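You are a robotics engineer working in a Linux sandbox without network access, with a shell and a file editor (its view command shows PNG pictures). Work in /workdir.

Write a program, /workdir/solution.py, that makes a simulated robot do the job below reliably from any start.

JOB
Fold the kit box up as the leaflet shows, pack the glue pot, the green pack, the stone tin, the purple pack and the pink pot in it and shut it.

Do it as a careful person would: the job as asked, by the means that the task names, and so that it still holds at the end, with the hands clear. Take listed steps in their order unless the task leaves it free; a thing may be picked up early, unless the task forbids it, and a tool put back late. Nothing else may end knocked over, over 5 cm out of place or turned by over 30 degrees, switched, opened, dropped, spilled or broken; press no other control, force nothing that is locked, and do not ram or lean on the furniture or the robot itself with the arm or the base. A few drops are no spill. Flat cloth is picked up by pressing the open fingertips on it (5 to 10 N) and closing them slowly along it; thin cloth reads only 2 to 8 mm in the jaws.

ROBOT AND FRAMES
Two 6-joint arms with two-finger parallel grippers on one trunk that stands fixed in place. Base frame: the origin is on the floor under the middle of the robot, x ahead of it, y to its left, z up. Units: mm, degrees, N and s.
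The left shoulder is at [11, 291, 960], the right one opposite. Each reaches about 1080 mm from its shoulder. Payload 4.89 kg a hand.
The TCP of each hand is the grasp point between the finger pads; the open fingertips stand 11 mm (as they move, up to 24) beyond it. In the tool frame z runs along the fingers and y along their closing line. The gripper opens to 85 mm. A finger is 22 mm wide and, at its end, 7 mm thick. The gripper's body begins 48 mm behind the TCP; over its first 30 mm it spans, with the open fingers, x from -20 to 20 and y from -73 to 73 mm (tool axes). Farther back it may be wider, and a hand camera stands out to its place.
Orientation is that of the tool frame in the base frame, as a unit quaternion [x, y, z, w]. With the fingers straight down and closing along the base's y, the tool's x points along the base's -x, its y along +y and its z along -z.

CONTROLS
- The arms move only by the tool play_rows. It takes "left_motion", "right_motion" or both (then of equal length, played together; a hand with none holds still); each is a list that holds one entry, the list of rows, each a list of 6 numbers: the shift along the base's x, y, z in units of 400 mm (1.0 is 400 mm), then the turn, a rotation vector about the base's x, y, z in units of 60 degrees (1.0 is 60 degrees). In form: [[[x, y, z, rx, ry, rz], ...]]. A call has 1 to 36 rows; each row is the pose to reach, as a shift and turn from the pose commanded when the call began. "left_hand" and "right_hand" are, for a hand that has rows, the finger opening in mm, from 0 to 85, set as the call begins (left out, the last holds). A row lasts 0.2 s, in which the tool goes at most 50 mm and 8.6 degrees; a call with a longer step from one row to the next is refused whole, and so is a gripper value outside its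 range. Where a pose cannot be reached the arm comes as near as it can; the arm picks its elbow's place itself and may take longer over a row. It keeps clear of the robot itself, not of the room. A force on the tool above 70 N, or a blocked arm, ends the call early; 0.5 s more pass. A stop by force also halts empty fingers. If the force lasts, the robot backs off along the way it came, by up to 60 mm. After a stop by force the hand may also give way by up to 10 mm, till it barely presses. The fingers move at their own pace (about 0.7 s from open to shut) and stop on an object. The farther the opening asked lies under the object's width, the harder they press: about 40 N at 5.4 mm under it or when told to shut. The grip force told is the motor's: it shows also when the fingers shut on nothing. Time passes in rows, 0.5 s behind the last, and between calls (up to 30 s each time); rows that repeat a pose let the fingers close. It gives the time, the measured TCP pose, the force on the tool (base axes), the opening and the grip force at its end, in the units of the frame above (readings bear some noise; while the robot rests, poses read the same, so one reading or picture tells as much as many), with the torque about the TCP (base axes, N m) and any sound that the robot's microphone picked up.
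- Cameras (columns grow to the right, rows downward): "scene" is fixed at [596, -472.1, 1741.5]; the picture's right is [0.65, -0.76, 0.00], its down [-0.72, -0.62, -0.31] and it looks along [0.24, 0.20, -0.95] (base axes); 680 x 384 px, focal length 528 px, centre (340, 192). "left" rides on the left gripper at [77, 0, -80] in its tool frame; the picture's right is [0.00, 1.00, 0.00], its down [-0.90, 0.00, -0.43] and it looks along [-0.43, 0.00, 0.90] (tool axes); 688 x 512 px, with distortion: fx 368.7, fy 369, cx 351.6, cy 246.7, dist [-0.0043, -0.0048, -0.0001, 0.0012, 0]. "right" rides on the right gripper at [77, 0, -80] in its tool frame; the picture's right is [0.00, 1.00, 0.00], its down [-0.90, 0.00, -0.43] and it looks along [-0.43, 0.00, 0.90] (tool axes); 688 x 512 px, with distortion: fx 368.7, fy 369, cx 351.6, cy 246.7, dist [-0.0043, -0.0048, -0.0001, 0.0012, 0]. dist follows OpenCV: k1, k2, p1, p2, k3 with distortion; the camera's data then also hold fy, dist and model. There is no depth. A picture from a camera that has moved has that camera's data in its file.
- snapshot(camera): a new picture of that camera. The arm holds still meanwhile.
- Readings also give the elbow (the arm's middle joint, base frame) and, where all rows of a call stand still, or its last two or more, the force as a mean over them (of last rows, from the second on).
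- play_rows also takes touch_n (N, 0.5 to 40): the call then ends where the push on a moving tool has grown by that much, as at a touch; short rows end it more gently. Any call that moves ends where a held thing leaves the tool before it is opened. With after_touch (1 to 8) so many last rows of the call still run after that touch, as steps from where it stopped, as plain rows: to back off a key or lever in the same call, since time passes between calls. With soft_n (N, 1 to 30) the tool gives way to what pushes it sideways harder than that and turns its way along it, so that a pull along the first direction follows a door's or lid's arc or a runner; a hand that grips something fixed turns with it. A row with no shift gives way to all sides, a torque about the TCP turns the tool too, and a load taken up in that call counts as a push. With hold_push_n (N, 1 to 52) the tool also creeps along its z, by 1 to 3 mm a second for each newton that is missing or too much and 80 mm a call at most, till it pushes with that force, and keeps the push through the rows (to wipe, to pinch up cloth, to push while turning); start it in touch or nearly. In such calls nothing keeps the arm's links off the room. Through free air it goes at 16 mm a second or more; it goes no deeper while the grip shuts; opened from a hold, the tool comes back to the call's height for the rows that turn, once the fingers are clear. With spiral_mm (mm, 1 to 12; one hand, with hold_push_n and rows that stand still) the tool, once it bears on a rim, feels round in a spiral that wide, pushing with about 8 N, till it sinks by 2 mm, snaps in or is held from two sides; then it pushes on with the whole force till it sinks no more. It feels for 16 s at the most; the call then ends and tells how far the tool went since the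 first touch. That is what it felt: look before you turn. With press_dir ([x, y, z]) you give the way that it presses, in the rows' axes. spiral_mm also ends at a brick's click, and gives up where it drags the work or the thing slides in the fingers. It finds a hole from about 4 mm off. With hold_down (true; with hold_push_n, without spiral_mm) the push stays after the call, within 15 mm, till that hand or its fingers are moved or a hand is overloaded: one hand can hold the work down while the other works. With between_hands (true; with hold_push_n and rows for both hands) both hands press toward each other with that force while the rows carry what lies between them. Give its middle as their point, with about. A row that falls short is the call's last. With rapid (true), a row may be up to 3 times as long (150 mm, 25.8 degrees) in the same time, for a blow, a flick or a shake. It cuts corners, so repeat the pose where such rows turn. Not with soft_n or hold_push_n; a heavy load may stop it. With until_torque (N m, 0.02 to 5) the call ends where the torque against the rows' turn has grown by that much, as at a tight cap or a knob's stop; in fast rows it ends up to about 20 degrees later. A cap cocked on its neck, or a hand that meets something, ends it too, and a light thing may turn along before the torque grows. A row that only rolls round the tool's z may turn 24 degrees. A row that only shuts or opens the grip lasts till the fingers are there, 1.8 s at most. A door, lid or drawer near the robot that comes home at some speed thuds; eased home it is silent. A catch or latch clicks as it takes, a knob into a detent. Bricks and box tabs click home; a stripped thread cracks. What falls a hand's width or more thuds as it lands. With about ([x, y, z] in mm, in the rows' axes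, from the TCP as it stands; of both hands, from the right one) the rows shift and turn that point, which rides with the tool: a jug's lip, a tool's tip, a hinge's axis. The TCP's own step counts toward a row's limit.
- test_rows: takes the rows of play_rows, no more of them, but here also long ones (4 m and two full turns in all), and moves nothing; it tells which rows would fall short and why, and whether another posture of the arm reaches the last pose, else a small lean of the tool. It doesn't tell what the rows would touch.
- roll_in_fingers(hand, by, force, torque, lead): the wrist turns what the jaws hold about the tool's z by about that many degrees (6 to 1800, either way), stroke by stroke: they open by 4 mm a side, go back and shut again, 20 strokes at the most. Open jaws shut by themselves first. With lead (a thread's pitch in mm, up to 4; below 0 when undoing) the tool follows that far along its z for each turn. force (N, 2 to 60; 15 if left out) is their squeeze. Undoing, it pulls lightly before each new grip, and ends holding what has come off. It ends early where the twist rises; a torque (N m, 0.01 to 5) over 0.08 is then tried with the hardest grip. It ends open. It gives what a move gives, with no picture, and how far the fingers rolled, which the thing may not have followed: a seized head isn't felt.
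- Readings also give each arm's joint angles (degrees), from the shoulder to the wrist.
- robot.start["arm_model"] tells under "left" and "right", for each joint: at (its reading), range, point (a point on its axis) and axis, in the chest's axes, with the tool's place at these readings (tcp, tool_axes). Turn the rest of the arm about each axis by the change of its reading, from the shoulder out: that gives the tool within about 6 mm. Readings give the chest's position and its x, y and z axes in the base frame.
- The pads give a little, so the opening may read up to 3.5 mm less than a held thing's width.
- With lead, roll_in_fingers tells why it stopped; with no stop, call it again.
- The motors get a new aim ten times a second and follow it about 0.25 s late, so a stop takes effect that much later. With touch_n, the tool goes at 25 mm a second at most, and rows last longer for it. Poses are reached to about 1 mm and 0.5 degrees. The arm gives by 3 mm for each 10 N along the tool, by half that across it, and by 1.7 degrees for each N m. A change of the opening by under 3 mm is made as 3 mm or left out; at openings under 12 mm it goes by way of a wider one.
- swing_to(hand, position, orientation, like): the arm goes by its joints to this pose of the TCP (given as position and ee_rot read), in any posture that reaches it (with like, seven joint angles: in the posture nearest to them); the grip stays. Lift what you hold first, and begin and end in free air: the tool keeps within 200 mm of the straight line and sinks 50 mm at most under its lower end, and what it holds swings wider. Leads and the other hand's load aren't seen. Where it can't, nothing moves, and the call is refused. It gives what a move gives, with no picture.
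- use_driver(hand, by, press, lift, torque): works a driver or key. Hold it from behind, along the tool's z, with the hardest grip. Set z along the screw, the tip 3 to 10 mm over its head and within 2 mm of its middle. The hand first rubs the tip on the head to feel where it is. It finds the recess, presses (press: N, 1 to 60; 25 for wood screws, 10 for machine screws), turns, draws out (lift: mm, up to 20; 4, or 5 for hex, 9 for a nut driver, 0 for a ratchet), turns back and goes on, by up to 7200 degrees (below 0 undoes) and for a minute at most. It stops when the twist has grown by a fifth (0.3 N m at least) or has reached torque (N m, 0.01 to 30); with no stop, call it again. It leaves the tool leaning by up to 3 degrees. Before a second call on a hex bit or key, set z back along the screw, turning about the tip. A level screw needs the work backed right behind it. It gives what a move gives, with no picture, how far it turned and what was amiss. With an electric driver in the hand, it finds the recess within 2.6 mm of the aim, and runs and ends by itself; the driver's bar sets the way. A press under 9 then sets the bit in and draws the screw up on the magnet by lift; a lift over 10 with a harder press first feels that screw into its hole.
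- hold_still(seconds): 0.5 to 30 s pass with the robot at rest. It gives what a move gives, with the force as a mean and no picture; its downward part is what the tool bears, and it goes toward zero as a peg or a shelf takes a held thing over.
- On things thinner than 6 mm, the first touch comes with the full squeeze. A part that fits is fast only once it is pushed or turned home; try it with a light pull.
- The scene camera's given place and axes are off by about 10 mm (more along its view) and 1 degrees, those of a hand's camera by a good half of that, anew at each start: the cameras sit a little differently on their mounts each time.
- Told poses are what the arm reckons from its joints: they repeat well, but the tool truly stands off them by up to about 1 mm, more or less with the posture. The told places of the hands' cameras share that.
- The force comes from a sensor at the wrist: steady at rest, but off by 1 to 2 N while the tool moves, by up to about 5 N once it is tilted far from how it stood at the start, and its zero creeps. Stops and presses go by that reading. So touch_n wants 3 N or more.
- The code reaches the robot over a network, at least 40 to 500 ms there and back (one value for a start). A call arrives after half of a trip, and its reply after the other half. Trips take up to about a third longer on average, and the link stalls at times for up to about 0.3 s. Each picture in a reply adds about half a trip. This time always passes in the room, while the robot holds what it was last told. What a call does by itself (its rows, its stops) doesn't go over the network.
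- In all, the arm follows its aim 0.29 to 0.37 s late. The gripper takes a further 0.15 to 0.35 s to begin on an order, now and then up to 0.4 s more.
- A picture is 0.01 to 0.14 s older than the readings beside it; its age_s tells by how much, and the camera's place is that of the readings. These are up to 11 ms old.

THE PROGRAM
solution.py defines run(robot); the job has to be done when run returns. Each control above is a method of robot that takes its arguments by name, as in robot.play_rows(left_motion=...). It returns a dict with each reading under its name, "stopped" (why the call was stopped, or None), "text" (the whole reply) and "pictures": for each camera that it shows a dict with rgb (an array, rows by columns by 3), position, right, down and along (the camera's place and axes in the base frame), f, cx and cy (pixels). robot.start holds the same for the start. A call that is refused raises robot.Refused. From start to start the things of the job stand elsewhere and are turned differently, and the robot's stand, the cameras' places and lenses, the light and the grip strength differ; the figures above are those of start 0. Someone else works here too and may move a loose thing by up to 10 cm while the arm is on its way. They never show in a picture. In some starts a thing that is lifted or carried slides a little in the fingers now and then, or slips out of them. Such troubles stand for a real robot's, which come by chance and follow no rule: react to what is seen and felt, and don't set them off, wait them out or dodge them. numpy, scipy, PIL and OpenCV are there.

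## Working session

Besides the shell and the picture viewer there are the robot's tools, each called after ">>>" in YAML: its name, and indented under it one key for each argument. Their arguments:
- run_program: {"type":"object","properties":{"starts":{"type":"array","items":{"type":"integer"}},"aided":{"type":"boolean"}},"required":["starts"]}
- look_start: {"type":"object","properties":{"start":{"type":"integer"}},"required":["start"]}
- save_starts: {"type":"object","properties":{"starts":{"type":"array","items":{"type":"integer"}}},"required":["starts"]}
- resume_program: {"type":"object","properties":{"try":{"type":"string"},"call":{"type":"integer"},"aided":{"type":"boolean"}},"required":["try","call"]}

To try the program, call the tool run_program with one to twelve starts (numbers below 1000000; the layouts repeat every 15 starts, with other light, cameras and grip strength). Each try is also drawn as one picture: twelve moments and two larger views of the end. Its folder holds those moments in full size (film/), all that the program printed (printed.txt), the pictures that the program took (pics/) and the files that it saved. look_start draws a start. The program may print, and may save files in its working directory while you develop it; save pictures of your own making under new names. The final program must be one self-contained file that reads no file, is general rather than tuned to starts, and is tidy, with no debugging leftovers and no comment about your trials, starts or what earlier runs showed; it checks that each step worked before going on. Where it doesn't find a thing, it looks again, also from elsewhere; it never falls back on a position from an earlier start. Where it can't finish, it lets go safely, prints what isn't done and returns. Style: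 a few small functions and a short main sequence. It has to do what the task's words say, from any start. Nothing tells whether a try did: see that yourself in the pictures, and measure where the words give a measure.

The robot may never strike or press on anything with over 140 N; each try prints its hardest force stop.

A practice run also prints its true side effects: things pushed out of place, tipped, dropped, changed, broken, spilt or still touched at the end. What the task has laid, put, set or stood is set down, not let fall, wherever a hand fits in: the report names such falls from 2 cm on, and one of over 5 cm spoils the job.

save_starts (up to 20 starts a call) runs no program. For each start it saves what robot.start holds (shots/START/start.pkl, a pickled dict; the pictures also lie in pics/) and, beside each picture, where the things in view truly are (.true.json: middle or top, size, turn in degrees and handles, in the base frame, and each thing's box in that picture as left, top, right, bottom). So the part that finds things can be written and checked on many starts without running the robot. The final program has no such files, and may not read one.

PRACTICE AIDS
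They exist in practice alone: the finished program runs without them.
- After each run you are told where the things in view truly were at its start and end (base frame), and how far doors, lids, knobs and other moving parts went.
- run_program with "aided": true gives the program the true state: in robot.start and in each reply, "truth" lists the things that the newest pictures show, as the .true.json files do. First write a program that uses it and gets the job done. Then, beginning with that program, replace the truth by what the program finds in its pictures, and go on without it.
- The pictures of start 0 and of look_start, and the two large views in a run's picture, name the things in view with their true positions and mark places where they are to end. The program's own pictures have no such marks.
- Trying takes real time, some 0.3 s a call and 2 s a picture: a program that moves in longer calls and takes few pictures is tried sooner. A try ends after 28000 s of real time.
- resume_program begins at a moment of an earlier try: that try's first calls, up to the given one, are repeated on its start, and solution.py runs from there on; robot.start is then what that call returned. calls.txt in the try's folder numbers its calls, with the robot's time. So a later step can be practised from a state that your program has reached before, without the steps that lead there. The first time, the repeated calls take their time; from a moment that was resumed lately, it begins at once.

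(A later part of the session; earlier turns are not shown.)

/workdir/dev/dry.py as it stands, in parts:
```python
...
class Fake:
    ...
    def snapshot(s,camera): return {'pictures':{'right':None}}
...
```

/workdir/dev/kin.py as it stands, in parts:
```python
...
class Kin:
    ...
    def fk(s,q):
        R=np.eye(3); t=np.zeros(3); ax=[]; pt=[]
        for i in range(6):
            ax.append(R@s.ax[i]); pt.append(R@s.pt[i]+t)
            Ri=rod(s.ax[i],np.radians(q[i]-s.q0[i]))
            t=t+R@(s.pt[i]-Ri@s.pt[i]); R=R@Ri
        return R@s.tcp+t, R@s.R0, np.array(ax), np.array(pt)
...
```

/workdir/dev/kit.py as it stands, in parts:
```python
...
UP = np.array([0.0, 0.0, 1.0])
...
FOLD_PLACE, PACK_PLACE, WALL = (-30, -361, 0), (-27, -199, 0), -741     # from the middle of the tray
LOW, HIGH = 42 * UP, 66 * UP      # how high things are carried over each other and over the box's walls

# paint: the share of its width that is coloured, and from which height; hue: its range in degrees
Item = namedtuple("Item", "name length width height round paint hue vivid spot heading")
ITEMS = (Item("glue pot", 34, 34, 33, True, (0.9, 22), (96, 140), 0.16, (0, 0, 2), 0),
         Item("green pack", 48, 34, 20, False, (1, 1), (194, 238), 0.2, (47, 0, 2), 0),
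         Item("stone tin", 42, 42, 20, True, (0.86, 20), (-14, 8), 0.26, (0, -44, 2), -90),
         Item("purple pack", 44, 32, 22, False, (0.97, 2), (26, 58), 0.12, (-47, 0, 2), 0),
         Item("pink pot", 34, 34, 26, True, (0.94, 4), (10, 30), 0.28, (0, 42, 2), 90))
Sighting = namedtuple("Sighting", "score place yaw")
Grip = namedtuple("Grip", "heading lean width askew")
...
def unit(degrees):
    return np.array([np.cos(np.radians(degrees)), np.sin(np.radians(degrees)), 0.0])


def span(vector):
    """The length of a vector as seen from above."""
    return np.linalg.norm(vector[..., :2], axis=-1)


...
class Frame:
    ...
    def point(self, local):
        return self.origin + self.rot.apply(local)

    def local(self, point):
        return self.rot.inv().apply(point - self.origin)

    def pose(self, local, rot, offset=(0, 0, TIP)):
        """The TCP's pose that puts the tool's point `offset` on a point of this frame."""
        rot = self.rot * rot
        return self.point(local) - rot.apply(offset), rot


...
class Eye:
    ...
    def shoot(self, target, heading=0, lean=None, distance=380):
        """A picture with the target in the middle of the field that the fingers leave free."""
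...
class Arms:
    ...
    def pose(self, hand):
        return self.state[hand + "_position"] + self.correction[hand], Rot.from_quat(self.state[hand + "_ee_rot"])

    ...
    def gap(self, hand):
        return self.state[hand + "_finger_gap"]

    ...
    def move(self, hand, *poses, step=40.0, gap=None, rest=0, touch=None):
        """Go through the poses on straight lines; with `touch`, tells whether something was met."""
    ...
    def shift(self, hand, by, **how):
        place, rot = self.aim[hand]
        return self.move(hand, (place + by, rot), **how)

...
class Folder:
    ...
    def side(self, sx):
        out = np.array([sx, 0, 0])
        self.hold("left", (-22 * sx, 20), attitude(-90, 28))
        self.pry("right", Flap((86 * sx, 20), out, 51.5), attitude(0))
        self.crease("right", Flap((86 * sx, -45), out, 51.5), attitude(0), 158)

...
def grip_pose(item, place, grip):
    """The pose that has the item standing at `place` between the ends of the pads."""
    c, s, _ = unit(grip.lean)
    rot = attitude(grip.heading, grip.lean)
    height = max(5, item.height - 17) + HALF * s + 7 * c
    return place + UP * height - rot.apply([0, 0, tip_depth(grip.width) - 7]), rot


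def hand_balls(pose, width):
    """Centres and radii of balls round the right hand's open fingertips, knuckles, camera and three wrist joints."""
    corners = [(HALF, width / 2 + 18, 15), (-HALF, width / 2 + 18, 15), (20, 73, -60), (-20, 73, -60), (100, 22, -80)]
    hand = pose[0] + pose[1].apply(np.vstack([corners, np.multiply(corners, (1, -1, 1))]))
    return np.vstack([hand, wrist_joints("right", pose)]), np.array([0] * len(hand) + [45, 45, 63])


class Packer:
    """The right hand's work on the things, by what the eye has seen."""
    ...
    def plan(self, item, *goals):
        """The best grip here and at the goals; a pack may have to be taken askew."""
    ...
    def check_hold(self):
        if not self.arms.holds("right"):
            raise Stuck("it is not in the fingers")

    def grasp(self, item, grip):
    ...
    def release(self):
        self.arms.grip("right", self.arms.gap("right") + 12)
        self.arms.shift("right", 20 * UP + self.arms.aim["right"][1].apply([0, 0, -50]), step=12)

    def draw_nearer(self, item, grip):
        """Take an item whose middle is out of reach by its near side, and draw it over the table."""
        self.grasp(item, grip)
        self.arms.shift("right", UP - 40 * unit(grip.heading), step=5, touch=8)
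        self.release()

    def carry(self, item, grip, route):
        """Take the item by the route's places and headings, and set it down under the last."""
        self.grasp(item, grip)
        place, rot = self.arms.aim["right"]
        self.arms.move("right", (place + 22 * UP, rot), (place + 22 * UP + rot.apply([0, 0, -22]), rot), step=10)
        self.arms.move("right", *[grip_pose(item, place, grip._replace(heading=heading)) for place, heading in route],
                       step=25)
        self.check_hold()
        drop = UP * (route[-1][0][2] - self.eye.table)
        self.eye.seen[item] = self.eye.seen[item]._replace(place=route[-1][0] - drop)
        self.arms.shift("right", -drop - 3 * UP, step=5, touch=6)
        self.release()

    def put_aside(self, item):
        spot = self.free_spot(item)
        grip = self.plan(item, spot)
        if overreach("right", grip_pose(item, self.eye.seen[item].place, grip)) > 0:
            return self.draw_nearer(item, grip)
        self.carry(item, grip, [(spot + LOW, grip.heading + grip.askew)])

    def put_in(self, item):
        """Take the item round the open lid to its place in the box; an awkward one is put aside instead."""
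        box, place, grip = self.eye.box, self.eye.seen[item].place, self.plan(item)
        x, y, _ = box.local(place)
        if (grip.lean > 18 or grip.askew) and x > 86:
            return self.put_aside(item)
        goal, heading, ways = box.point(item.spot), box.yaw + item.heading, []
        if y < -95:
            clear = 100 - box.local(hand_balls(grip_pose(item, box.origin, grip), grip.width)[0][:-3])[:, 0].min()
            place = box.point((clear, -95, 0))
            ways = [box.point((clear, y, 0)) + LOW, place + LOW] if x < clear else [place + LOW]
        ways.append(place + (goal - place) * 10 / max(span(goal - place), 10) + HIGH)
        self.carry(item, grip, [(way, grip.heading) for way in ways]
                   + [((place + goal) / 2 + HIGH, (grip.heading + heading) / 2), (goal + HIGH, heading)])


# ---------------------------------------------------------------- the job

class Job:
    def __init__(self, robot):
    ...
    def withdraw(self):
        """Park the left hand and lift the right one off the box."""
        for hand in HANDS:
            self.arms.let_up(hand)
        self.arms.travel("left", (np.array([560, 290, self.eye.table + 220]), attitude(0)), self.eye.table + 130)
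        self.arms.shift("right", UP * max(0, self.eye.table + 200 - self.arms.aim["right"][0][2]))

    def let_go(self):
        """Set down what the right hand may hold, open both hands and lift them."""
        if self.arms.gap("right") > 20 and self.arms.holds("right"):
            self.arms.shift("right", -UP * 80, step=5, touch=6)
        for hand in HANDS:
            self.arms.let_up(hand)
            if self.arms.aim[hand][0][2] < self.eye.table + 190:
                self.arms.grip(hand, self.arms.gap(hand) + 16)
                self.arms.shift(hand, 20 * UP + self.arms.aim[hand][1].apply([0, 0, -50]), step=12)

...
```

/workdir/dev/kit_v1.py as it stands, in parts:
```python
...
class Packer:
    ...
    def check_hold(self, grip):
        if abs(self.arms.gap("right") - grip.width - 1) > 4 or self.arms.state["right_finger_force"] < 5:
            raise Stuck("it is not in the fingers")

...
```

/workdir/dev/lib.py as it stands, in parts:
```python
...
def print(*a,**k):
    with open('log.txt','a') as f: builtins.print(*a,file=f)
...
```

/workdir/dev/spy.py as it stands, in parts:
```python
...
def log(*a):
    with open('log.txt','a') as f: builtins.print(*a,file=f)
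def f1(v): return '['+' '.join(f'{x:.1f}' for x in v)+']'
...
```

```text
truly, parts that move: kit box right side turns from 90 (shut) to 0 (open) degrees: -0 at the start, -0.1 to 153.7 on the way, 89.4 at the end; kit box right back ear turns from 90 (shut) to 0 (open) degrees: 0 at the start, -51.1 to 143 on the way, 89.6 at the end; kit box inner wall turns from 90 (shut) to 0 (open) degrees: -0 at the start, -0 to 141.7 on the way, 96.2 at the end; kit box right front ear turns from 90 (shut) to 0 (open) degrees: -0 at the start, -51.1 to 142.1 on the way, 89.6 at the end; kit box wall top turns from 90 (shut) to 0 (open) degrees: -0 at the start, -0 to 83.7 on the way, 83 at the end; kit box front wall turns from 90 (shut) to 0 (open) degrees: -0 at the start, -0.1 to 90.5 on the way, 89.5 at the end; kit box right lid wing turns from 90 (shut) to 0 (open) degrees: 0 at the start, 0 to 161.7 on the way, 95.8 at the end; kit box back wall turns from 90 (shut) to 0 (open) degrees: -0 at the start, -1.1 to 90.5 on the way, 89.8 at the end
Done: move the stone tin to a better place
Done: move the glue pot to a better place
Done: move the purple pack to a better place
Done: move the pink pot to a better place
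Done: raise the far side
Done: raise the near side
Done: fold the back ears in
Done: fold the front ears in
Done: crease the inner wall
Done: raise the front wall
Done: lock the front wall
Done: fold the lid's flap
Done: fold the far wing
Done: fold the near wing
Done: raise the back wall
Done: pack the glue pot
Done: pack the green pack
Trouble in the step 'pack the stone tin': something is in the fingers' way
Done: pack the stone tin
Done: pack the purple pack
Done: pack the pink pot
Done: shut the lid

start 56: the program ran to its end; ended at 1176 s after 499 calls; force stops 0; side effects: none; picture: runs/040_start56/film.png
truly, at the start (base frame, mm): kit box middle [781.0, -190.0, 741.0], turned 163.0 degrees; glue pot middle [1008.0, -57.0, 756.0], turned -35.0 degrees; kit box inside top [780.0, -191.0, 742.0], turned 163.0 degrees; green pack middle [938.0, -13.0, 750.0], turned 102.0 degrees; stone tin middle [972.0, -220.0, 750.0], turned -118.0 degrees; purple pack middle [1023.0, -400.0, 751.0], turned 175.0 degrees; pink pot middle [956.0, -411.0, 753.0], turned 61.0 degrees; kit box right lid wing middle [621.0, -364.0, 741.0], turned to 0.0 degrees (shut 90.0, open 0.0); brown tray middle [730.0, 153.0, 751.0], turned -90.0 degrees; kit box lid flap middle [692.0, -484.0, 741.0], turned to 0.0 degrees (shut 90.0, open 0.0); kit box right back ear middle [642.0, -259.0, 741.0], turned to 0.0 degrees (shut 90.0, open 0.0); kit box lid middle [720.0, -391.0, 741.0], turned to 0.0 degrees (shut 90.0, open 0.0); ring stand middle [757.0, 296.0, 763.0], turned 0.0 degrees; kit box back wall middle [750.0, -292.0, 741.0], turned to -0.0 degrees (shut 90.0, open 0.0); kit box right front ear middle [704.0, -55.0, 741.0], turned to -0.0 degrees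 (shut 90.0, open 0.0); kit box right side middle [673.0, -157.0, 741.0], turned to -0.0 degrees (shut 90.0, open 0.0)
truly, at the end (base frame, mm): kit box middle [705.0, -45.0, 741.0], turned -179.0 degrees; glue pot middle [705.0, -45.0, 759.0], turned -34.0 degrees; kit box inside top [705.0, -47.0, 742.0], turned -179.0 degrees; green pack middle [751.0, -45.0, 752.0], turned 91.0 degrees; stone tin middle [706.0, -89.0, 752.0], turned 152.0 degrees; purple pack middle [657.0, -46.0, 753.0], turned -179.0 degrees; pink pot middle [704.0, -3.0, 756.0], turned -148.0 degrees; kit box lid middle [705.0, -51.0, 792.0], turned to 92.5 degrees (shut 90.0, open 0.0); kit box right lid wing middle [625.0, -49.0, 771.0], turned to 95.8 degrees (shut 90.0, open 0.0); kit box right back ear middle [648.0, -124.0, 768.0], turned to 89.6 degrees (shut 90.0, open 0.0); kit box right side middle [618.0, -47.0, 768.0], turned to 89.4 degrees (shut 90.0, open 0.0); kit box back wall middle [706.0, -126.0, 768.0], turned to 89.1 degrees (shut 90.0, open 0.0); kit box wall top middle [704.0, 33.0, 794.0], turned to 82.8 degrees (shut 90.0, open 0.0); kit box right front ear middle [646.0, 32.0, 768.0], turned to 89.6 degrees (shut 90.0, open 0.0); kit box left back ear middle [764.0, -123.0, 768.0], turned to 89.6 degrees (shut 90.0, open 0.0); kit box lid flap middle [704.0, 26.0, 767.0], turned to 87.6 degrees (shut 90.0, open 0.0)
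truly, parts that move: kit box right lid wing turns from 90 (shut) to 0 (open) degrees: 0 at the start, 0 to 161.6 on the way, 95.8 at the end; kit box lid flap turns from 90 (shut) to 0 (open) degrees: 0 at the start, 0 to 112.6 on the way, 87.6 at the end; kit box right back ear turns from 90 (shut) to 0 (open) degrees: 0 at the start, -56.4 to 144.9 on the way, 89.6 at the end; kit box lid turns from 90 (shut) to 0 (open) degrees: 0 at the start, -1.2 to 92.5 on the way, 92.5 at the end; kit box back wall turns from 90 (shut) to 0 (open) degrees: -0 at the start, -1 to 90.5 on the way, 89.1 at the end; kit box right front ear turns from 90 (shut) to 0 (open) degrees: -0 at the start, -56.4 to 140.6 on the way, 89.6 at the end; kit box right side turns from 90 (shut) to 0 (open) degrees: -0 at the start, -0 to 155.1 on the way, 89.4 at the end; kit box left lid wing turns from 90 (shut) to 0 (open) degrees: 0 at the start, 0 to 163.1 on the way, 96.7 at the end
Done: move the glue pot to a better place
Done: move the green pack to a better place
Done: move the purple pack to a better place
Done: raise the far side
Done: raise the near side
Done: fold the back ears in
Done: fold the front ears in
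Done: crease the inner wall
Done: raise the front wall
Done: lock the front wall
Done: fold the lid's flap
Done: fold the far wing
Done: fold the near wing
Done: raise the back wall
Done: pack the glue pot
Done: pack the green pack
Done: pack the stone tin
Done: pack the purple pack
Done: pack the pink pot
Done: shut the lid
```

```bash
cd /workdir; ls runs/040_start52/pics | tail -8; ls runs/040_start52/film; cat > dev/ends.py <<'E'
import sys,glob,cv2,numpy as np
run=sys.argv[1]; rows=[]
for d in sorted(glob.glob(f'/workdir/runs/{run}_start*')):
    p=sorted(glob.glob(d+'/pics/*right.png'),key=lambda s:int(s.split('/')[-1].split('_')[0]))
    a=cv2.imread(p[-2])[20:400,130:560]; b=cv2.imread(p[-1])[20:400,130:560]
    t=cv2.resize(np.hstack([a,b]),None,fx=.55,fy=.55,interpolation=cv2.INTER_AREA); cv2.putText(t,d.split('start')[1],(4,18),0,.6,(0,0,255),2); rows.append(t)
while len(rows)%3: rows.append(rows[0]*0)
cv2.imwrite('/workdir/dev/ends.png',np.vstack([np.hstack(rows[i:i+3]) for i in range(0,len(rows),3)]))
E
python3 dev/ends.py 040
```

```text
510_right.json
510_right.png
512_right.json
512_right.png
514_right.json
514_right.png
538_right.json
538_right.png
00_0s.png
01_42s.png
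02_84s.png
03_132s.png
04_189s.png
05_268s.png
06_434s.png
07_602s.png
08_789s.png
09_926s.png
10_1087s.png
11_1271s.png
```

View /workdir/dev/ends.png

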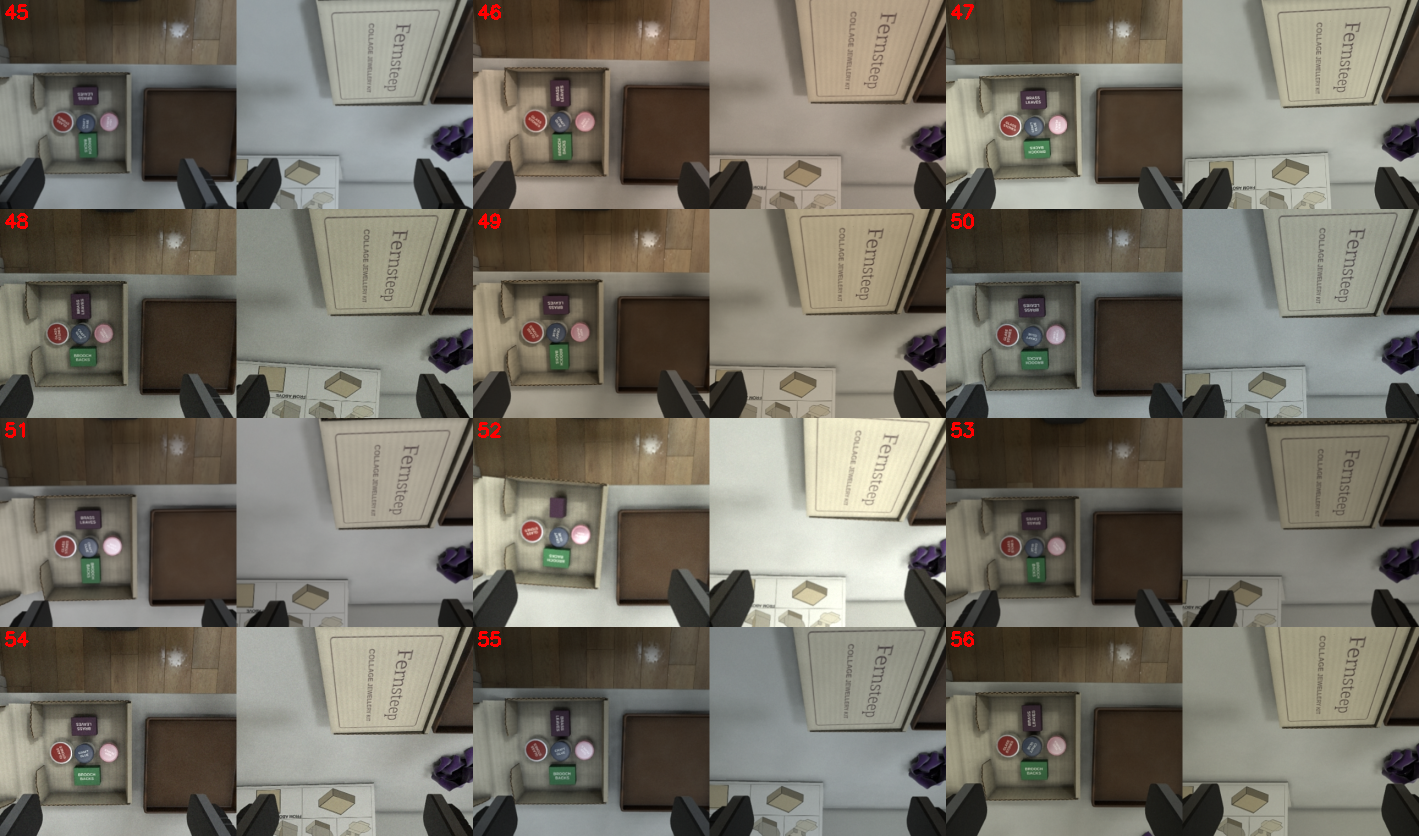

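```bash
cd /workdir/runs/040_start52; ls pics/*.png | sed 's/pics\///;s/_right.png//' | tr '\n' ' '; echo; sed -n 405,462p calls.txt | cut -c1-160 | awk '{printf "%s | ", $0} END{print ""}'; python3 - <<'E'
import glob,cv2,numpy as np
p=sorted(glob.glob('pics/*right.png'),key=lambda s:int(s.split('/')[-1].split('_')[0]))[-16:-2]
T=[]
for f in p:
    t=cv2.resize(cv2.imread(f),None,fx=.42,fy=.42,interpolation=cv2.INTER_AREA); cv2.putText(t,f[5:8],(4,18),0,.6,(0,0,255),2); T.append(t)
while len(T)%5: T.append(T[0]*0)
cv2.imwrite('/workdir/dev/m.png',np.vstack([np.hstack(T[i:i+5]) for i in range(0,len(T),5)]))
E
```

```text
000_left.png 000 000_scene.png 005 007 010 012 015 030 044 058 062 064 067 069 071 074 100 102 127 129 157 159 186 188 213 215 240 242 270 272 283 286 308 310 331 333 355 357 381 384 386 398 400 402 404 417 419 421 423 436 438 440 442 454 456 459 461 463 465 467 481 483 485 488 490 492 494 496 498 510 512 514 538 
405 1090.5 s play_rows | 406 1090.9 s snapshot | 407 1094.8 s play_rows | 408 1095.2 s snapshot | 409 1098.3 s play_rows | 410 1098.7 s snapshot | 411 1103.2 s play_rows | 412 1103.6 s snapshot | 413 1108.4 s play_rows | 414 1111.7 s play_rows | 415 1114.1 s play_rows | 416 1116.3 s play_rows | 417 1118.6 s play_rows | 418 1120.8 s play_rows | 419 1123.3 s play_rows | 420 1127.4 s play_rows | 421 1129.9 s play_rows | 422 1132.1 s play_rows | 423 1133.6 s play_rows | 424 1135.2 s play_rows | 425 1137.0 s play_rows | 426 1137.4 s snapshot | 427 1139.3 s play_rows | 428 1139.7 s snapshot | 429 1142.7 s play_rows | 430 1143.0 s snapshot | 431 1146.5 s play_rows | 432 1146.9 s snapshot | 433 1150.8 s play_rows | 434 1151.2 s snapshot | 435 1154.4 s play_rows | 436 1154.8 s snapshot | 437 1158.5 s play_rows | 438 1158.9 s snapshot | 439 1161.8 s play_rows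 | 440 1162.1 s snapshot | 441 1166.0 s play_rows | 442 1166.4 s snapshot | 443 1169.9 s play_rows | 444 1172.9 s play_rows | 445 1175.8 s play_rows | 446 1178.0 s play_rows | 447 1184.0 s play_rows | 448 1188.1 s play_rows | 449 1190.6 s play_rows | 450 1192.8 s play_rows | 451 1194.2 s play_rows | 452 1195.9 s play_rows | 453 1199.5 s play_rows | 454 1199.9 s snapshot | 455 1201.8 s play_rows | 456 1202.2 s snapshot | 457 1204.6 s play_rows | 458 1204.9 s snapshot | 459 1208.2 s play_rows | 460 1209.9 s play_rows | 461 1213.7 s play_rows | 462 1215.0 s play_rows | 
```

View /workdir/dev/m.png

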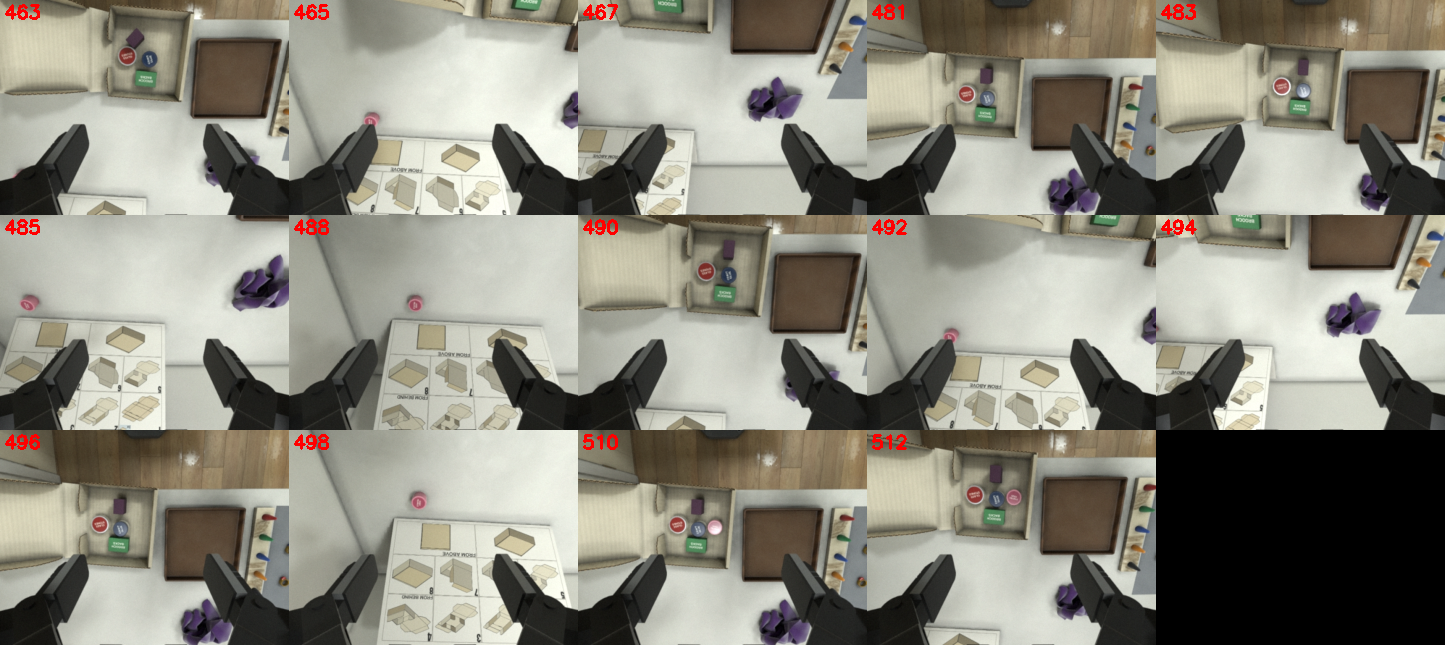

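```bash
cd /workdir/runs/040_start52; python3 - <<'E'
import glob,cv2,numpy as np
T=[]
for n in (436,438,440,442,454,456,463,481):
    im=cv2.imread(f'pics/{n}_right.png')
    t=im[0:330,130:560].copy(); t=cv2.resize(t,None,fx=.85,fy=.85,interpolation=cv2.INTER_AREA); cv2.putText(t,str(n),(4,18),0,.6,(0,0,255),2); T.append(t)
cv2.imwrite('/workdir/dev/m.png',np.vstack([np.hstack(T[i:i+4]) for i in range(0,len(T),4)]))
E
sed -n 380,404p calls.txt | cut -c1-160 | awk '{printf "%s | ", $0} END{print ""}'; head -5 calls.txt
```

```text
380 1035.7 s play_rows | 381 1039.3 s play_rows | 382 1039.7 s snapshot | 383 1042.0 s play_rows | 384 1042.4 s snapshot | 385 1045.2 s play_rows | 386 1045.5 s snapshot | 387 1049.2 s play_rows | 388 1049.6 s snapshot | 389 1054.5 s play_rows | 390 1057.7 s play_rows | 391 1060.1 s play_rows | 392 1062.4 s play_rows | 393 1068.6 s play_rows | 394 1070.8 s play_rows | 395 1073.2 s play_rows | 396 1075.5 s play_rows | 397 1076.9 s play_rows | 398 1078.3 s play_rows | 399 1080.2 s play_rows | 400 1080.5 s snapshot | 401 1083.4 s play_rows | 402 1083.8 s snapshot | 403 1086.7 s play_rows | 404 1087.0 s snapshot | 
1 2.1 s play_rows
2 3.4 s play_rows
3 7.0 s play_rows
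4 7.4 s snapshot
5 10.2 s play_rows
```

View /workdir/dev/m.png

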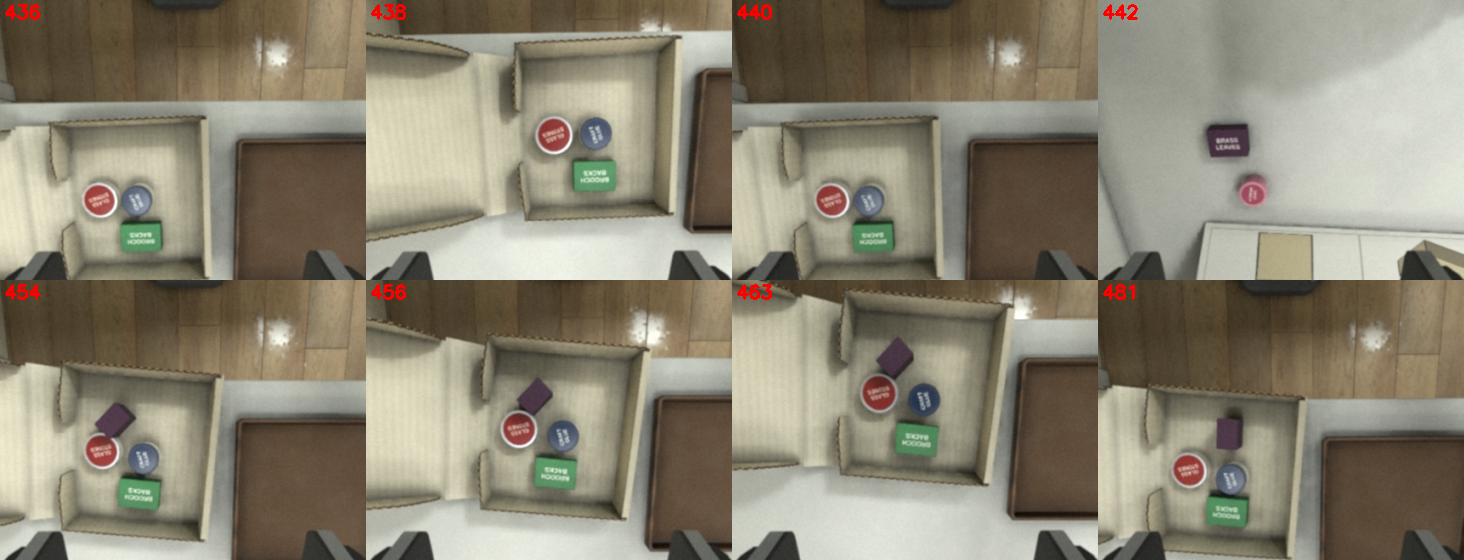

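```bash
cd /workdir/dev; cat > look52.py <<'E'
import kit, pickle, numpy as np, cv2
from kit import *
from spy import log, f1
def show(r,tag):
    for n in ('purple pack','kit box','glue pot'):
        t=r.now.get(n); log(tag,n,t and {k:t[k] for k in ('centre','yaw','tilt')})
def body(r):
    j=Job(r); a=j.arms; e=j.eye
    log('start',f1(a.pose('right')[0]),a.pose('right')[1].apply([[0,0,1],[1,0,0]]).round(2).tolist(),a.gap('right'),r.start['right_finger_force']); show(r,'s')
    it=ITEMS[3]; box=Frame(702,-47,740.5,1); z=a.pose('right')[1].apply([0,0,1]); x=a.pose('right')[1].apply([1,0,0])
    grip=Grip(np.degrees(np.arctan2(-x[1],-x[0])),round(np.degrees(np.arccos(-z[2]))),32,0); log(grip)
    goal=box.point(it.spot); clear=100-box.local(hand_balls(grip_pose(it,box.origin,grip),grip.width)[0][:-3])[:,0].min(); place=box.point((clear,-95,0))
    route=[(place+LOW,grip.heading),(place+(goal-place)*10/span(goal-place)+HIGH,grip.heading),((place+goal)/2+HIGH,(grip.heading+1)/2),(goal+HIGH,1)]
    a.asked['right']=28
    r.snapshot(camera='right'); show(r,'lifted')
    for k,(p,h) in enumerate(route):
        a.move('right',grip_pose(it,p,grip._replace(heading=h)),step=25); r.snapshot(camera='right'); log('nominal bottom',f1(p)); show(r,k)
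E
cat > ../solution.py <<'E'
import sys; sys.path.insert(0,'/workdir/dev')
import devrun, look52
def run(robot): devrun.run(robot, look52.body)
E
```

```text
(no output)
```

>>> resume_program:
  try: "040_start52"
  call: 392
  aided: true

```text
start 52: the program ran to its end; ended at 1075 s after 9 calls; force stops 0; side effects: kit glue on the floor; kit backs on the floor; kit stones on the floor; kit leaves is still touched; picture: runs/041_start52/film.png
truly, at the start (base frame, mm): kit box middle [762.0, -203.0, 741.0], turned 178.0 degrees; glue pot middle [957.0, -94.0, 756.0], turned -161.0 degrees; kit box inside top [762.0, -204.0, 742.0], turned 178.0 degrees; green pack middle [986.0, -201.0, 750.0], turned -113.0 degrees; stone tin middle [951.0, -314.0, 750.0], turned 17.0 degrees; purple pack middle [934.0, -426.0, 751.0], turned 91.0 degrees; pink pot middle [998.0, -401.0, 753.0], turned -7.0 degrees; brown tray middle [730.0, 153.0, 751.0], turned -90.0 degrees; kit box right front ear middle [653.0, -92.0, 741.0], turned to -0.0 degrees (shut 90.0, open 0.0); kit box inner wall middle [767.0, -38.0, 741.0], turned to -0.0 degrees (shut 90.0, open 0.0); ring stand middle [757.0, 296.0, 763.0], turned 0.0 degrees; kit box wall top middle [766.0, -67.0, 741.0], turned to -0.0 degrees (shut 90.0, open 0.0); kit box right lid wing middle [652.0, -412.0, 741.0], turned to 0.0 degrees (shut 90.0, open 0.0); kit box right back ear middle [646.0, -306.0, 741.0], turned to 0.0 degrees (shut 90.0, open 0.0); kit box front wall middle [765.0, -96.0, 741.0], turned to -0.0 degrees (shut 90.0, open 0.0); kit box right side middle [649.0, -199.0, 741.0], turned to -0.0 degrees (shut 90.0, open 0.0)
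truly, at the end (base frame, mm): kit box middle [498.0, 114.0, 77.0], turned -14.0 degrees; glue pot middle [252.0, -29.0, 16.0], turned -156.0 degrees; kit box inside top [498.0, 112.0, 76.0], turned -14.0 degrees; stone tin middle [570.0, 65.0, 10.0], turned 85.0 degrees; purple pack middle [656.0, -48.0, 804.0], turned -179.0 degrees; pink pot middle [998.0, -401.0, 753.0], turned -7.0 degrees; brown tray middle [730.0, 153.0, 751.0], turned -90.0 degrees; ring stand middle [757.0, 296.0, 763.0], turned 0.0 degrees; velvet middle [966.0, 172.0, 760.0], its own corners [[885.0, 180.0, 741.0], [944.0, 119.0, 740.0], [1021.0, 137.0, 762.0], [939.0, 241.0, 740.0]], 21% lying open
truly, parts that move: kit box right front ear turns from 90 (shut) to 0 (open) degrees: -0 at the start, -52.4 to 140.4 on the way, 89.6 at the end; kit box inner wall turns from 90 (shut) to 0 (open) degrees: -0 at the start, -0 to 140.9 on the way, 95.3 at the end; kit box wall top turns from 90 (shut) to 0 (open) degrees: -0 at the start, -0 to 85.6 on the way, 83.9 at the end; kit box right lid wing turns from 90 (shut) to 0 (open) degrees: 0 at the start, 0 to 160.5 on the way, 95.3 at the end; kit box right back ear turns from 90 (shut) to 0 (open) degrees: 0 at the start, -52.4 to 143.5 on the way, 85 at the end; kit box front wall turns from 90 (shut) to 0 (open) degrees: -0 at the start, -0 to 90.5 on the way, 89.5 at the end; kit box right side turns from 90 (shut) to 0 (open) degrees: -0 at the start, -0.1 to 154 on the way, 89.1 at the end; kit box lid turns from 90 (shut) to 0 (open) degrees: 0 at the start, -1.2 to 10.8 on the way, -0.5 at the end
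```

```bash
cd /workdir; cut -c1-220 runs/041_start52/log.txt; ls runs/041_start52/pics; python3 - <<'E'
import glob,cv2,numpy as np
p=sorted(glob.glob('/workdir/runs/041_start52/pics/*right.png'))
T=[]
for f in p:
    t=cv2.resize(cv2.imread(f),None,fx=.6,fy=.6,interpolation=cv2.INTER_AREA); cv2.putText(t,f.split('/')[-1][:3],(4,18),0,.6,(0,0,255),2); T.append(t)
while len(T)%3: T.append(T[0]*0)
cv2.imwrite('/workdir/dev/m.png',np.vstack([np.hstack(T[i:i+3]) for i in range(0,len(T),3)]))
E
```

```text
start [934.0 -421.8 815.4] [[0.0, -0.1, -0.99], [0.0, 0.99, -0.1]] 31.6 13.5
s purple pack {'centre': [934.0, -424.0, 782.0], 'yaw': 90.0, 'tilt': 1}
s kit box {'centre': [706.0, -54.0, 741.0], 'yaw': -178.0, 'tilt': 0}
s glue pot {'centre': [705.0, -53.0, 759.0], 'yaw': -160.0, 'tilt': 0}
Grip(heading=np.float64(-90.0), lean=6, width=32, askew=0)
lifted purple pack {'centre': [934.0, -424.0, 782.0], 'yaw': 90.0, 'tilt': 1}
lifted kit box {'centre': [706.0, -54.0, 741.0], 'yaw': -178.0, 'tilt': 0}
lifted glue pot {'centre': [705.0, -53.0, 759.0], 'yaw': -160.0, 'tilt': 0}
2 1066s R[877.3 -137.9 811.7] F[0.1 -0.5 -0.7] g32/12   | LS=89 LF=90 RB=85 LB=85 WT=84 IW=95 BW=36 LW=96 @706,-54,741,2,t0
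nominal bottom [876.8 -139.0 782.5]
0 purple pack {'centre': [877.0, -140.0, 778.0], 'yaw': 90.0, 'tilt': 1}
0 kit box {'centre': [706.0, -54.0, 741.0], 'yaw': -178.0, 'tilt': 0}
0 glue pot {'centre': [705.0, -53.0, 759.0], 'yaw': -160.0, 'tilt': 0}
4 1068s R[868.1 -133.7 835.9] F[0.6 -0.4 -1.3] g32/12   | LS=89 LF=90 RB=85 LB=85 WT=84 BW=36 FL=62 LW=96 @706,-54,741,2,t0
nominal bottom [867.6 -135.2 806.6]
1 purple pack {'centre': [868.0, -136.0, 802.0], 'yaw': 90.0, 'tilt': 1}
1 kit box {'centre': [706.0, -54.0, 741.0], 'yaw': -178.0, 'tilt': 0}
1 glue pot {'centre': [705.0, -53.0, 759.0], 'yaw': -160.0, 'tilt': 0}
6 1071s R[765.1 -92.0 836.3] F[1.0 0.8 -0.6] g32/12   | LS=89 LF=90 LB=85 FW=90 WT=84 IW=95 BW=35 LW=96 @651,-45,741,0,t0
nominal bottom [765.9 -93.4 807.5]
2 purple pack {'centre': [767.0, -93.0, 803.0], 'yaw': 135.0, 'tilt': 1}
2 kit box {'centre': [651.0, -45.0, 741.0], 'yaw': -180.0, 'tilt': 0}
2 glue pot {'centre': [652.0, -44.0, 759.0], 'yaw': -161.0, 'tilt': 0}
8 1074s R[653.5 -47.8 837.3] F[1.1 -0.6 -1.1] g32/12  heard: thud, thud, thud, thud  |  @500,60,120,165,t117
nominal bottom [655.0 -47.8 808.5]
3 purple pack {'centre': [656.0, -48.0, 804.0], 'yaw': -179.0, 'tilt': 1}
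3 kit box {'centre': [498.0, 114.0, 77.0], 'yaw': -14.0, 'tilt': 161}
3 glue pot {'centre': [252.0, -29.0, 16.0], 'yaw': -156.0, 'tilt': 88}
END 1074.1
448_right.json
448_right.png
450_right.json
450_right.png
452_right.json
452_right.png
454_right.json
454_right.png
456_right.json
456_right.png
```

View /workdir/dev/m.png

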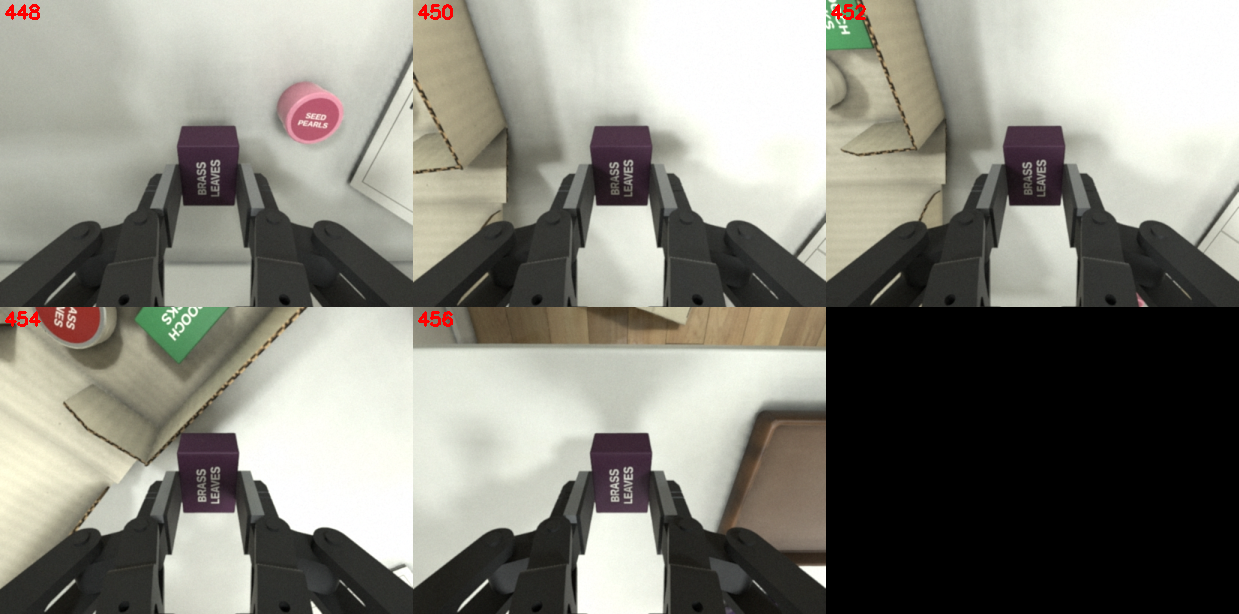

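```bash
cd /workdir/dev; python3 - <<'E'
s=open('kit.py').read()
def rep(a,b):
    global s
    assert s.count(a)==1,(s.count(a),a); s=s.replace(a,b)
rep('''LOW, HIGH = 42 * UP, 66 * UP      # how high things are carried over each other and over the box's walls
''','''SAG = 19.0          # how far a thing can slide down in the fingers and still be held
LOW, HIGH = (33 + SAG) * UP, (59 + SAG) * UP      # how high things are carried over each other and over the walls
''')
rep('''# paint: the share of its width that is coloured, and from which height; hue: its range in degrees
''','''# paint: the share of its width that is coloured, and from which height; hue: its range in degrees;
# spot, heading: its place in the box, which it reaches without passing over another, and the hand's heading there
''')
rep('0.16, (0, 0, 2), 0)','0.16, (-53, 0, 2), 0)')
rep('0.2, (47, 0, 2), 0)','0.2, (-4, -1, 2), 0)')
rep('0.26, (0, -44, 2), -90)','0.26, (-4, -51, 2), -90)')
rep('0.12, (-47, 0, 2), 0)','0.12, (48, 0, 2), 0)')
rep('0.28, (0, 42, 2), 90)','0.28, (-4, 46, 2), 90)')
a=s.index('    def carry(self'); b=s.index('    def put_aside(self')
s=s[:a]+'''    def lower(self, by):
        """Go down till the thing in the fingers stands; tells whether that was as low as it should be."""
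        floor = self.arms.aim["right"][0][2] - by
        self.arms.shift("right", -(by + 3) * UP, step=5, touch=6)
        return self.arms.pose("right")[0][2] < floor + SAG + 2

    def carry(self, item, grip, route):
        """Take the item by the route's places and headings and set it down; bring it back if that place is taken."""
        self.grasp(item, grip)
        place, rot = self.arms.aim["right"]
        lift = [(place + 30 * UP, rot), (place + 30 * UP + rot.apply([0, 0, -22]), rot)]
        way = [grip_pose(item, at, grip._replace(heading=heading)) for at, heading in route]
        self.arms.move("right", *lift, step=10)
        self.arms.move("right", *way, step=25)
        self.check_hold()
        end = route[-1][0]
        if self.lower(end[2] - self.eye.table):
            self.eye.seen[item] = self.eye.seen[item]._replace(place=np.array([*end[:2], self.eye.table]))
        else:
            self.arms.move("right", *reversed(lift + way), step=25)
            self.lower(30)
        self.release()

'''+s[b:]
a=s.index('        goal, heading, ways = box.point(item.spot)'); b=s.index('\n\n# ---------------------------------------------------------------- the job')
s=s[:a]+'''        goal, heading, ways = box.point(item.spot), box.yaw + item.heading, [place + HIGH]
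        if y < -95:
            clear = 100 - box.local(hand_balls(grip_pose(item, box.origin, grip), grip.width)[0][:-3])[:, 0].min()
            ways = [box.point((max(x, clear), y, 0)) + LOW, box.point((clear, -95, 0)) + LOW]
        entry = box.point((135, item.spot[1], 0)) if x > 86 or y < -95 else (place + goal) / 2
        self.carry(item, grip, [(way, grip.heading) for way in ways]
                   + [(entry + HIGH, (grip.heading + heading) / 2), (goal + HIGH, heading)])
'''+s[b:]
rep('self.arms.shift("right", -UP * 80, step=5, touch=6)','self.packer.lower(90)')
open('kit.py','w').write(s)
E
(python3 dry.py 0 1 2 3 4 5 6 7 > /tmp/d1 2>&1 &  python3 dry.py 8 9 10 11 12 13 14 > /tmp/d2 2>&1; wait); cat /tmp/d1 /tmp/d2
```

```text
0 344 []
1 348 [(('move the pink pot to a better place', 'clampright'), -1)]
2 276 []
3 299 []
4 347 [(('move the pink pot to a better place', 'clampright'), -4)]
5 307 [(('move the purple pack to a better place', 'clampright'), -8)]
6 281 [(('move the pink pot to a better place', 'clampright'), -1)]
7 259 []
8 327 []
9 278 []
10 344 [(('move the stone tin to a better place', 'clampright'), -21), (('pack the stone tin', 'clampright'), -3)]
11 304 []
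12 299 []
13 326 []
14 301 [(('', 'wall'), 6)]
```

```bash
cd /workdir/dev; python3 - <<'E'
s=open('kit.py').read()
a='box.point(item.spot), box.yaw + item.heading, [place + HIGH]'
assert a in s
s=s.replace(a,'box.point(item.spot), box.yaw + item.heading + grip.askew, [place + HIGH]')
open('kit.py','w').write(s)
E
cat > dry2.py <<'E'
import kit, sys, numpy as np, dry
from kit import *
kit.Picture=lambda *a:None; Packer.check_hold=lambda *a:None
rng=np.random.default_rng(int(sys.argv[1])); bad=0
for k in range(int(sys.argv[2])):
    r=dry.Fake(0); r.lid=None; j=Job(r); e=j.eye; e.tray=np.array([728,151,740.]); e.box=Frame(702,-47,740,1); j.packer.box_stands=True
    i=rng.integers(5); it=ITEMS[i]
    for o in ITEMS[:i]: e.seen[o]=Sighting(1,e.box.point(o.spot),0)
    p=np.array([rng.uniform(812,1060),rng.uniform(-550,30),740.]) if k%4 else e.box.point((rng.uniform(20,60),it.spot[1],2))
    yaw=int(rng.integers(-90,90)); e.seen[it]=Sighting(1,p,yaw); j.withdraw(); e.shoot(p); r.lid=e.box; r.worst={}; G=[]
    try:
        for n in range(4):
            g=j.packer.plan(it); G.append((round(g.heading),g.lean,g.askew)); j.packer.put_in(it); j.withdraw()
            if span(e.seen[it].place-e.box.point(it.spot))<3: break
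            e.shoot(e.seen[it].place)
        else: G.append('NEVER')
    except Stuck as x: G.append(str(x))
    w=[(a[1],round(v)) for a,v in r.worst.items() if v<(20 if a[1]=='arms' else 5)]
    if w or isinstance(G[-1],str): print(it.name,np.round(p[:2]),yaw,G,w,flush=True)
E
(python3 dry2.py 1 70 > /tmp/d1 2>&1 &  python3 dry2.py 2 70 > /tmp/d2 2>&1; wait); cat /tmp/d1 /tmp/d2
```

```text
stone tin [ 841. -188.] 2 [(-130, 0, 0)] [('lid', 0)]
purple pack [ 822. -243.] 75 [(-35, 0, -20), (-15, 0, 0)] [('lid', -17)]
pink pot [ 827. -178.] -8 [(-140, 0, 0)] [('lid', -16)]
purple pack [ 814. -175.] -41 [(-131, 0, 0)] [('lid', -26)]
pink pot [1051. -463.] 54 [(-40, 27, 0), (0, 0, 0)] [('lid', -5)]
green pack [1017. -455.] -79 [(-69, 36, 10), (11, 0, 0)] [('lid', -16)]
glue pot [1027. -183.] -13 [(30, 21, 0), (0, 0, 0)] [('lid', -6)]
stone tin [ 835. -202.] 56 [(-140, 3, 0)] [('lid', -6)]
pink pot [1041. -277.] -33 [(0, 21, 0), (0, 0, 0)] [('lid', -5)]
pink pot [1031. -156.] -54 [(40, 30, 0), (0, 0, 0)] [('lid', -13)]
stone tin [1007. -543.] 76 [(-70, 39, 0), (0, 0, 0)] [('lid', -14)]
purple pack [1051. -516.] 73 [(-47, 39, -30), (-17, 0, 0)] [('lid', -5)]
glue pot [978. -26.] -8 [(0, 24, 0), (0, 0, 0)] [('lid', 1)]
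stone tin [1054. -199.] -17 [(20, 27, 0), (0, 0, 0)] [('lid', -5)]
stone tin [1052.   -3.] -69 [(30, 45, 0), (30, 45, 0), (30, 45, 0), (30, 45, 0), 'NEVER'] [('lid', -50)]
green pack [1033. -410.] 34 [(-56, 33, 0), (34, 0, 0)] [('lid', -3)]
glue pot [1039. -123.] -2 [(50, 36, 0), (0, 0, 0)] [('lid', -17)]
glue pot [1018.    8.] -79 [(10, 42, 0), (0, 0, 0)] [('lid', -36)]
purple pack [1037. -393.] 41 [(-49, 30, 0), (41, 0, 0)] [('lid', -4)]
```

```bash
cd /workdir/dev; python3 - <<'E'
s=open('kit.py').read()
def rep(a,b):
    global s
    assert s.count(a)==1,(s.count(a),a); s=s.replace(a,b)
rep('''        if (grip.lean > 18 or grip.askew) and x > 86:
            return self.put_aside(item)
''','''        if grip.lean > 18 and x > 170:
            return self.draw_nearer(item, grip)
        if grip.askew and x > 86:
            return self.put_aside(item)
''')
rep('''        """Take the item round the open lid to its place in the box; an awkward one is put aside instead."""''',
'''        """Take the item round the open lid to its place in the box; an awkward one is first moved or turned."""''')
rep('''        """Take an item whose middle is out of reach by its near side, and draw it over the table."""
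''','''        """Draw a far item over the table; if its middle is out of reach, by its near side."""
''')
open('kit.py','w').write(s)
s=open('dry2.py').read()
s=s.replace("rng=np","""dn=Packer.draw_nearer
def d2(s,it,g): dn(s,it,g); s.eye.seen[it]=s.eye.seen[it]._replace(place=s.eye.seen[it].place-40*unit(g.heading))
Packer.draw_nearer=d2
import traceback
nt=dry.Fake.note
def note(s,k,v):
    if k=='lid' and v<s.worst.get((s.tag,k),5): s.where=([f.name for f in traceback.extract_stack()[-7:-4]],np.round(s.st['right_position']).tolist())
    nt(s,k,v)
dry.Fake.note=note
rng=np""",1).replace("range(4)","range(6)").replace("G,w,flush","G,w,getattr(r,'where',''),flush")
open('dry2.py','w').write(s)
E
(python3 dry2.py 1 70 > /tmp/d1 2>&1 &  python3 dry2.py 2 70 > /tmp/d2 2>&1; wait); cat /tmp/d1 /tmp/d2
```

```text
stone tin [ 841. -188.] 2 [(-130, 0, 0)] [('lid', 0)] (['<module>', 'put_in', 'carry'], [841.0, -188.0, 774.0])
purple pack [ 822. -243.] 75 [(-35, 0, -20), (-15, 0, 0)] [('lid', -17)] (['put_aside', 'carry', 'grasp'], [822.0, -243.0, 857.0])
pink pot [ 827. -178.] -8 [(-140, 0, 0)] [('lid', -16)] (['put_in', 'carry', 'grasp'], [827.0, -178.0, 772.0])
purple pack [ 814. -175.] -41 [(-131, 0, 0)] [('lid', -26)] (['put_in', 'carry', 'grasp'], [814.0, -175.0, 767.0])
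green pack [1017. -455.] -79 [(-69, 36, 10), (-69, 24, 10), (11, 6, 0)] [('lid', -7)] (['d2', 'draw_nearer', 'shift'], [999.0, -409.0, 771.0])
stone tin [ 835. -202.] 56 [(-140, 3, 0)] [('lid', -6)] (['<module>', 'put_in', 'carry'], [835.0, -201.0, 775.0])
pink pot [1031. -156.] -54 [(40, 30, 0), (0, 15, 0)] [('lid', -10)] (['d2', 'draw_nearer', 'shift'], [995.0, -187.0, 775.0])
stone tin [1007. -543.] 76 [(-70, 39, 0), (-70, 27, 0), (-60, 18, 0)] [('lid', 1)] (['draw_nearer', 'release', 'shift'], [988.0, -491.0, 780.0])
purple pack [1051. -516.] 73 [(-47, 39, -30), (-37, 36, -20), (-27, 33, -10), (-107, 12, 0)] [('lid', 1)] (['draw_nearer', 'release', 'shift'], [999.0, -460.0, 819.0])
stone tin [1054. -199.] -17 [(20, 27, 0), (20, 18, 0)] [('lid', -4)] (['d2', 'draw_nearer', 'shift'], [1010.0, -215.0, 771.0])
stone tin [1052.   -3.] -69 [(30, 45, 0), (0, 39, 0), (0, 24, 0), (20, 12, 0)] [('lid', -50)] (['d2', 'draw_nearer', 'shift'], [998.0, -32.0, 769.0])
green pack [1033. -410.] 34 [(-56, 33, 0), (-56, 21, 0), (34, 6, 0)] [('lid', -10)] (['d2', 'draw_nearer', 'shift'], [1006.0, -371.0, 770.0])
glue pot [1039. -123.] -2 [(50, 36, 0), (40, 21, 0), (0, 12, 0)] [('lid', -22)] (['d2', 'draw_nearer', 'shift'], [1007.0, -160.0, 782.0])
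glue pot [1018.    8.] -79 [(10, 42, 0), (10, 27, 0), (10, 15, 0)] [('lid', 3)] (['d2', 'draw_nearer', 'shift'], [968.0, -0.0, 781.0])
purple pack [1037. -393.] 41 [(-49, 30, 0), (41, 12, 0)] [('lid', -10)] (['d2', 'draw_nearer', 'shift'], [1018.0, -371.0, 770.0])
```

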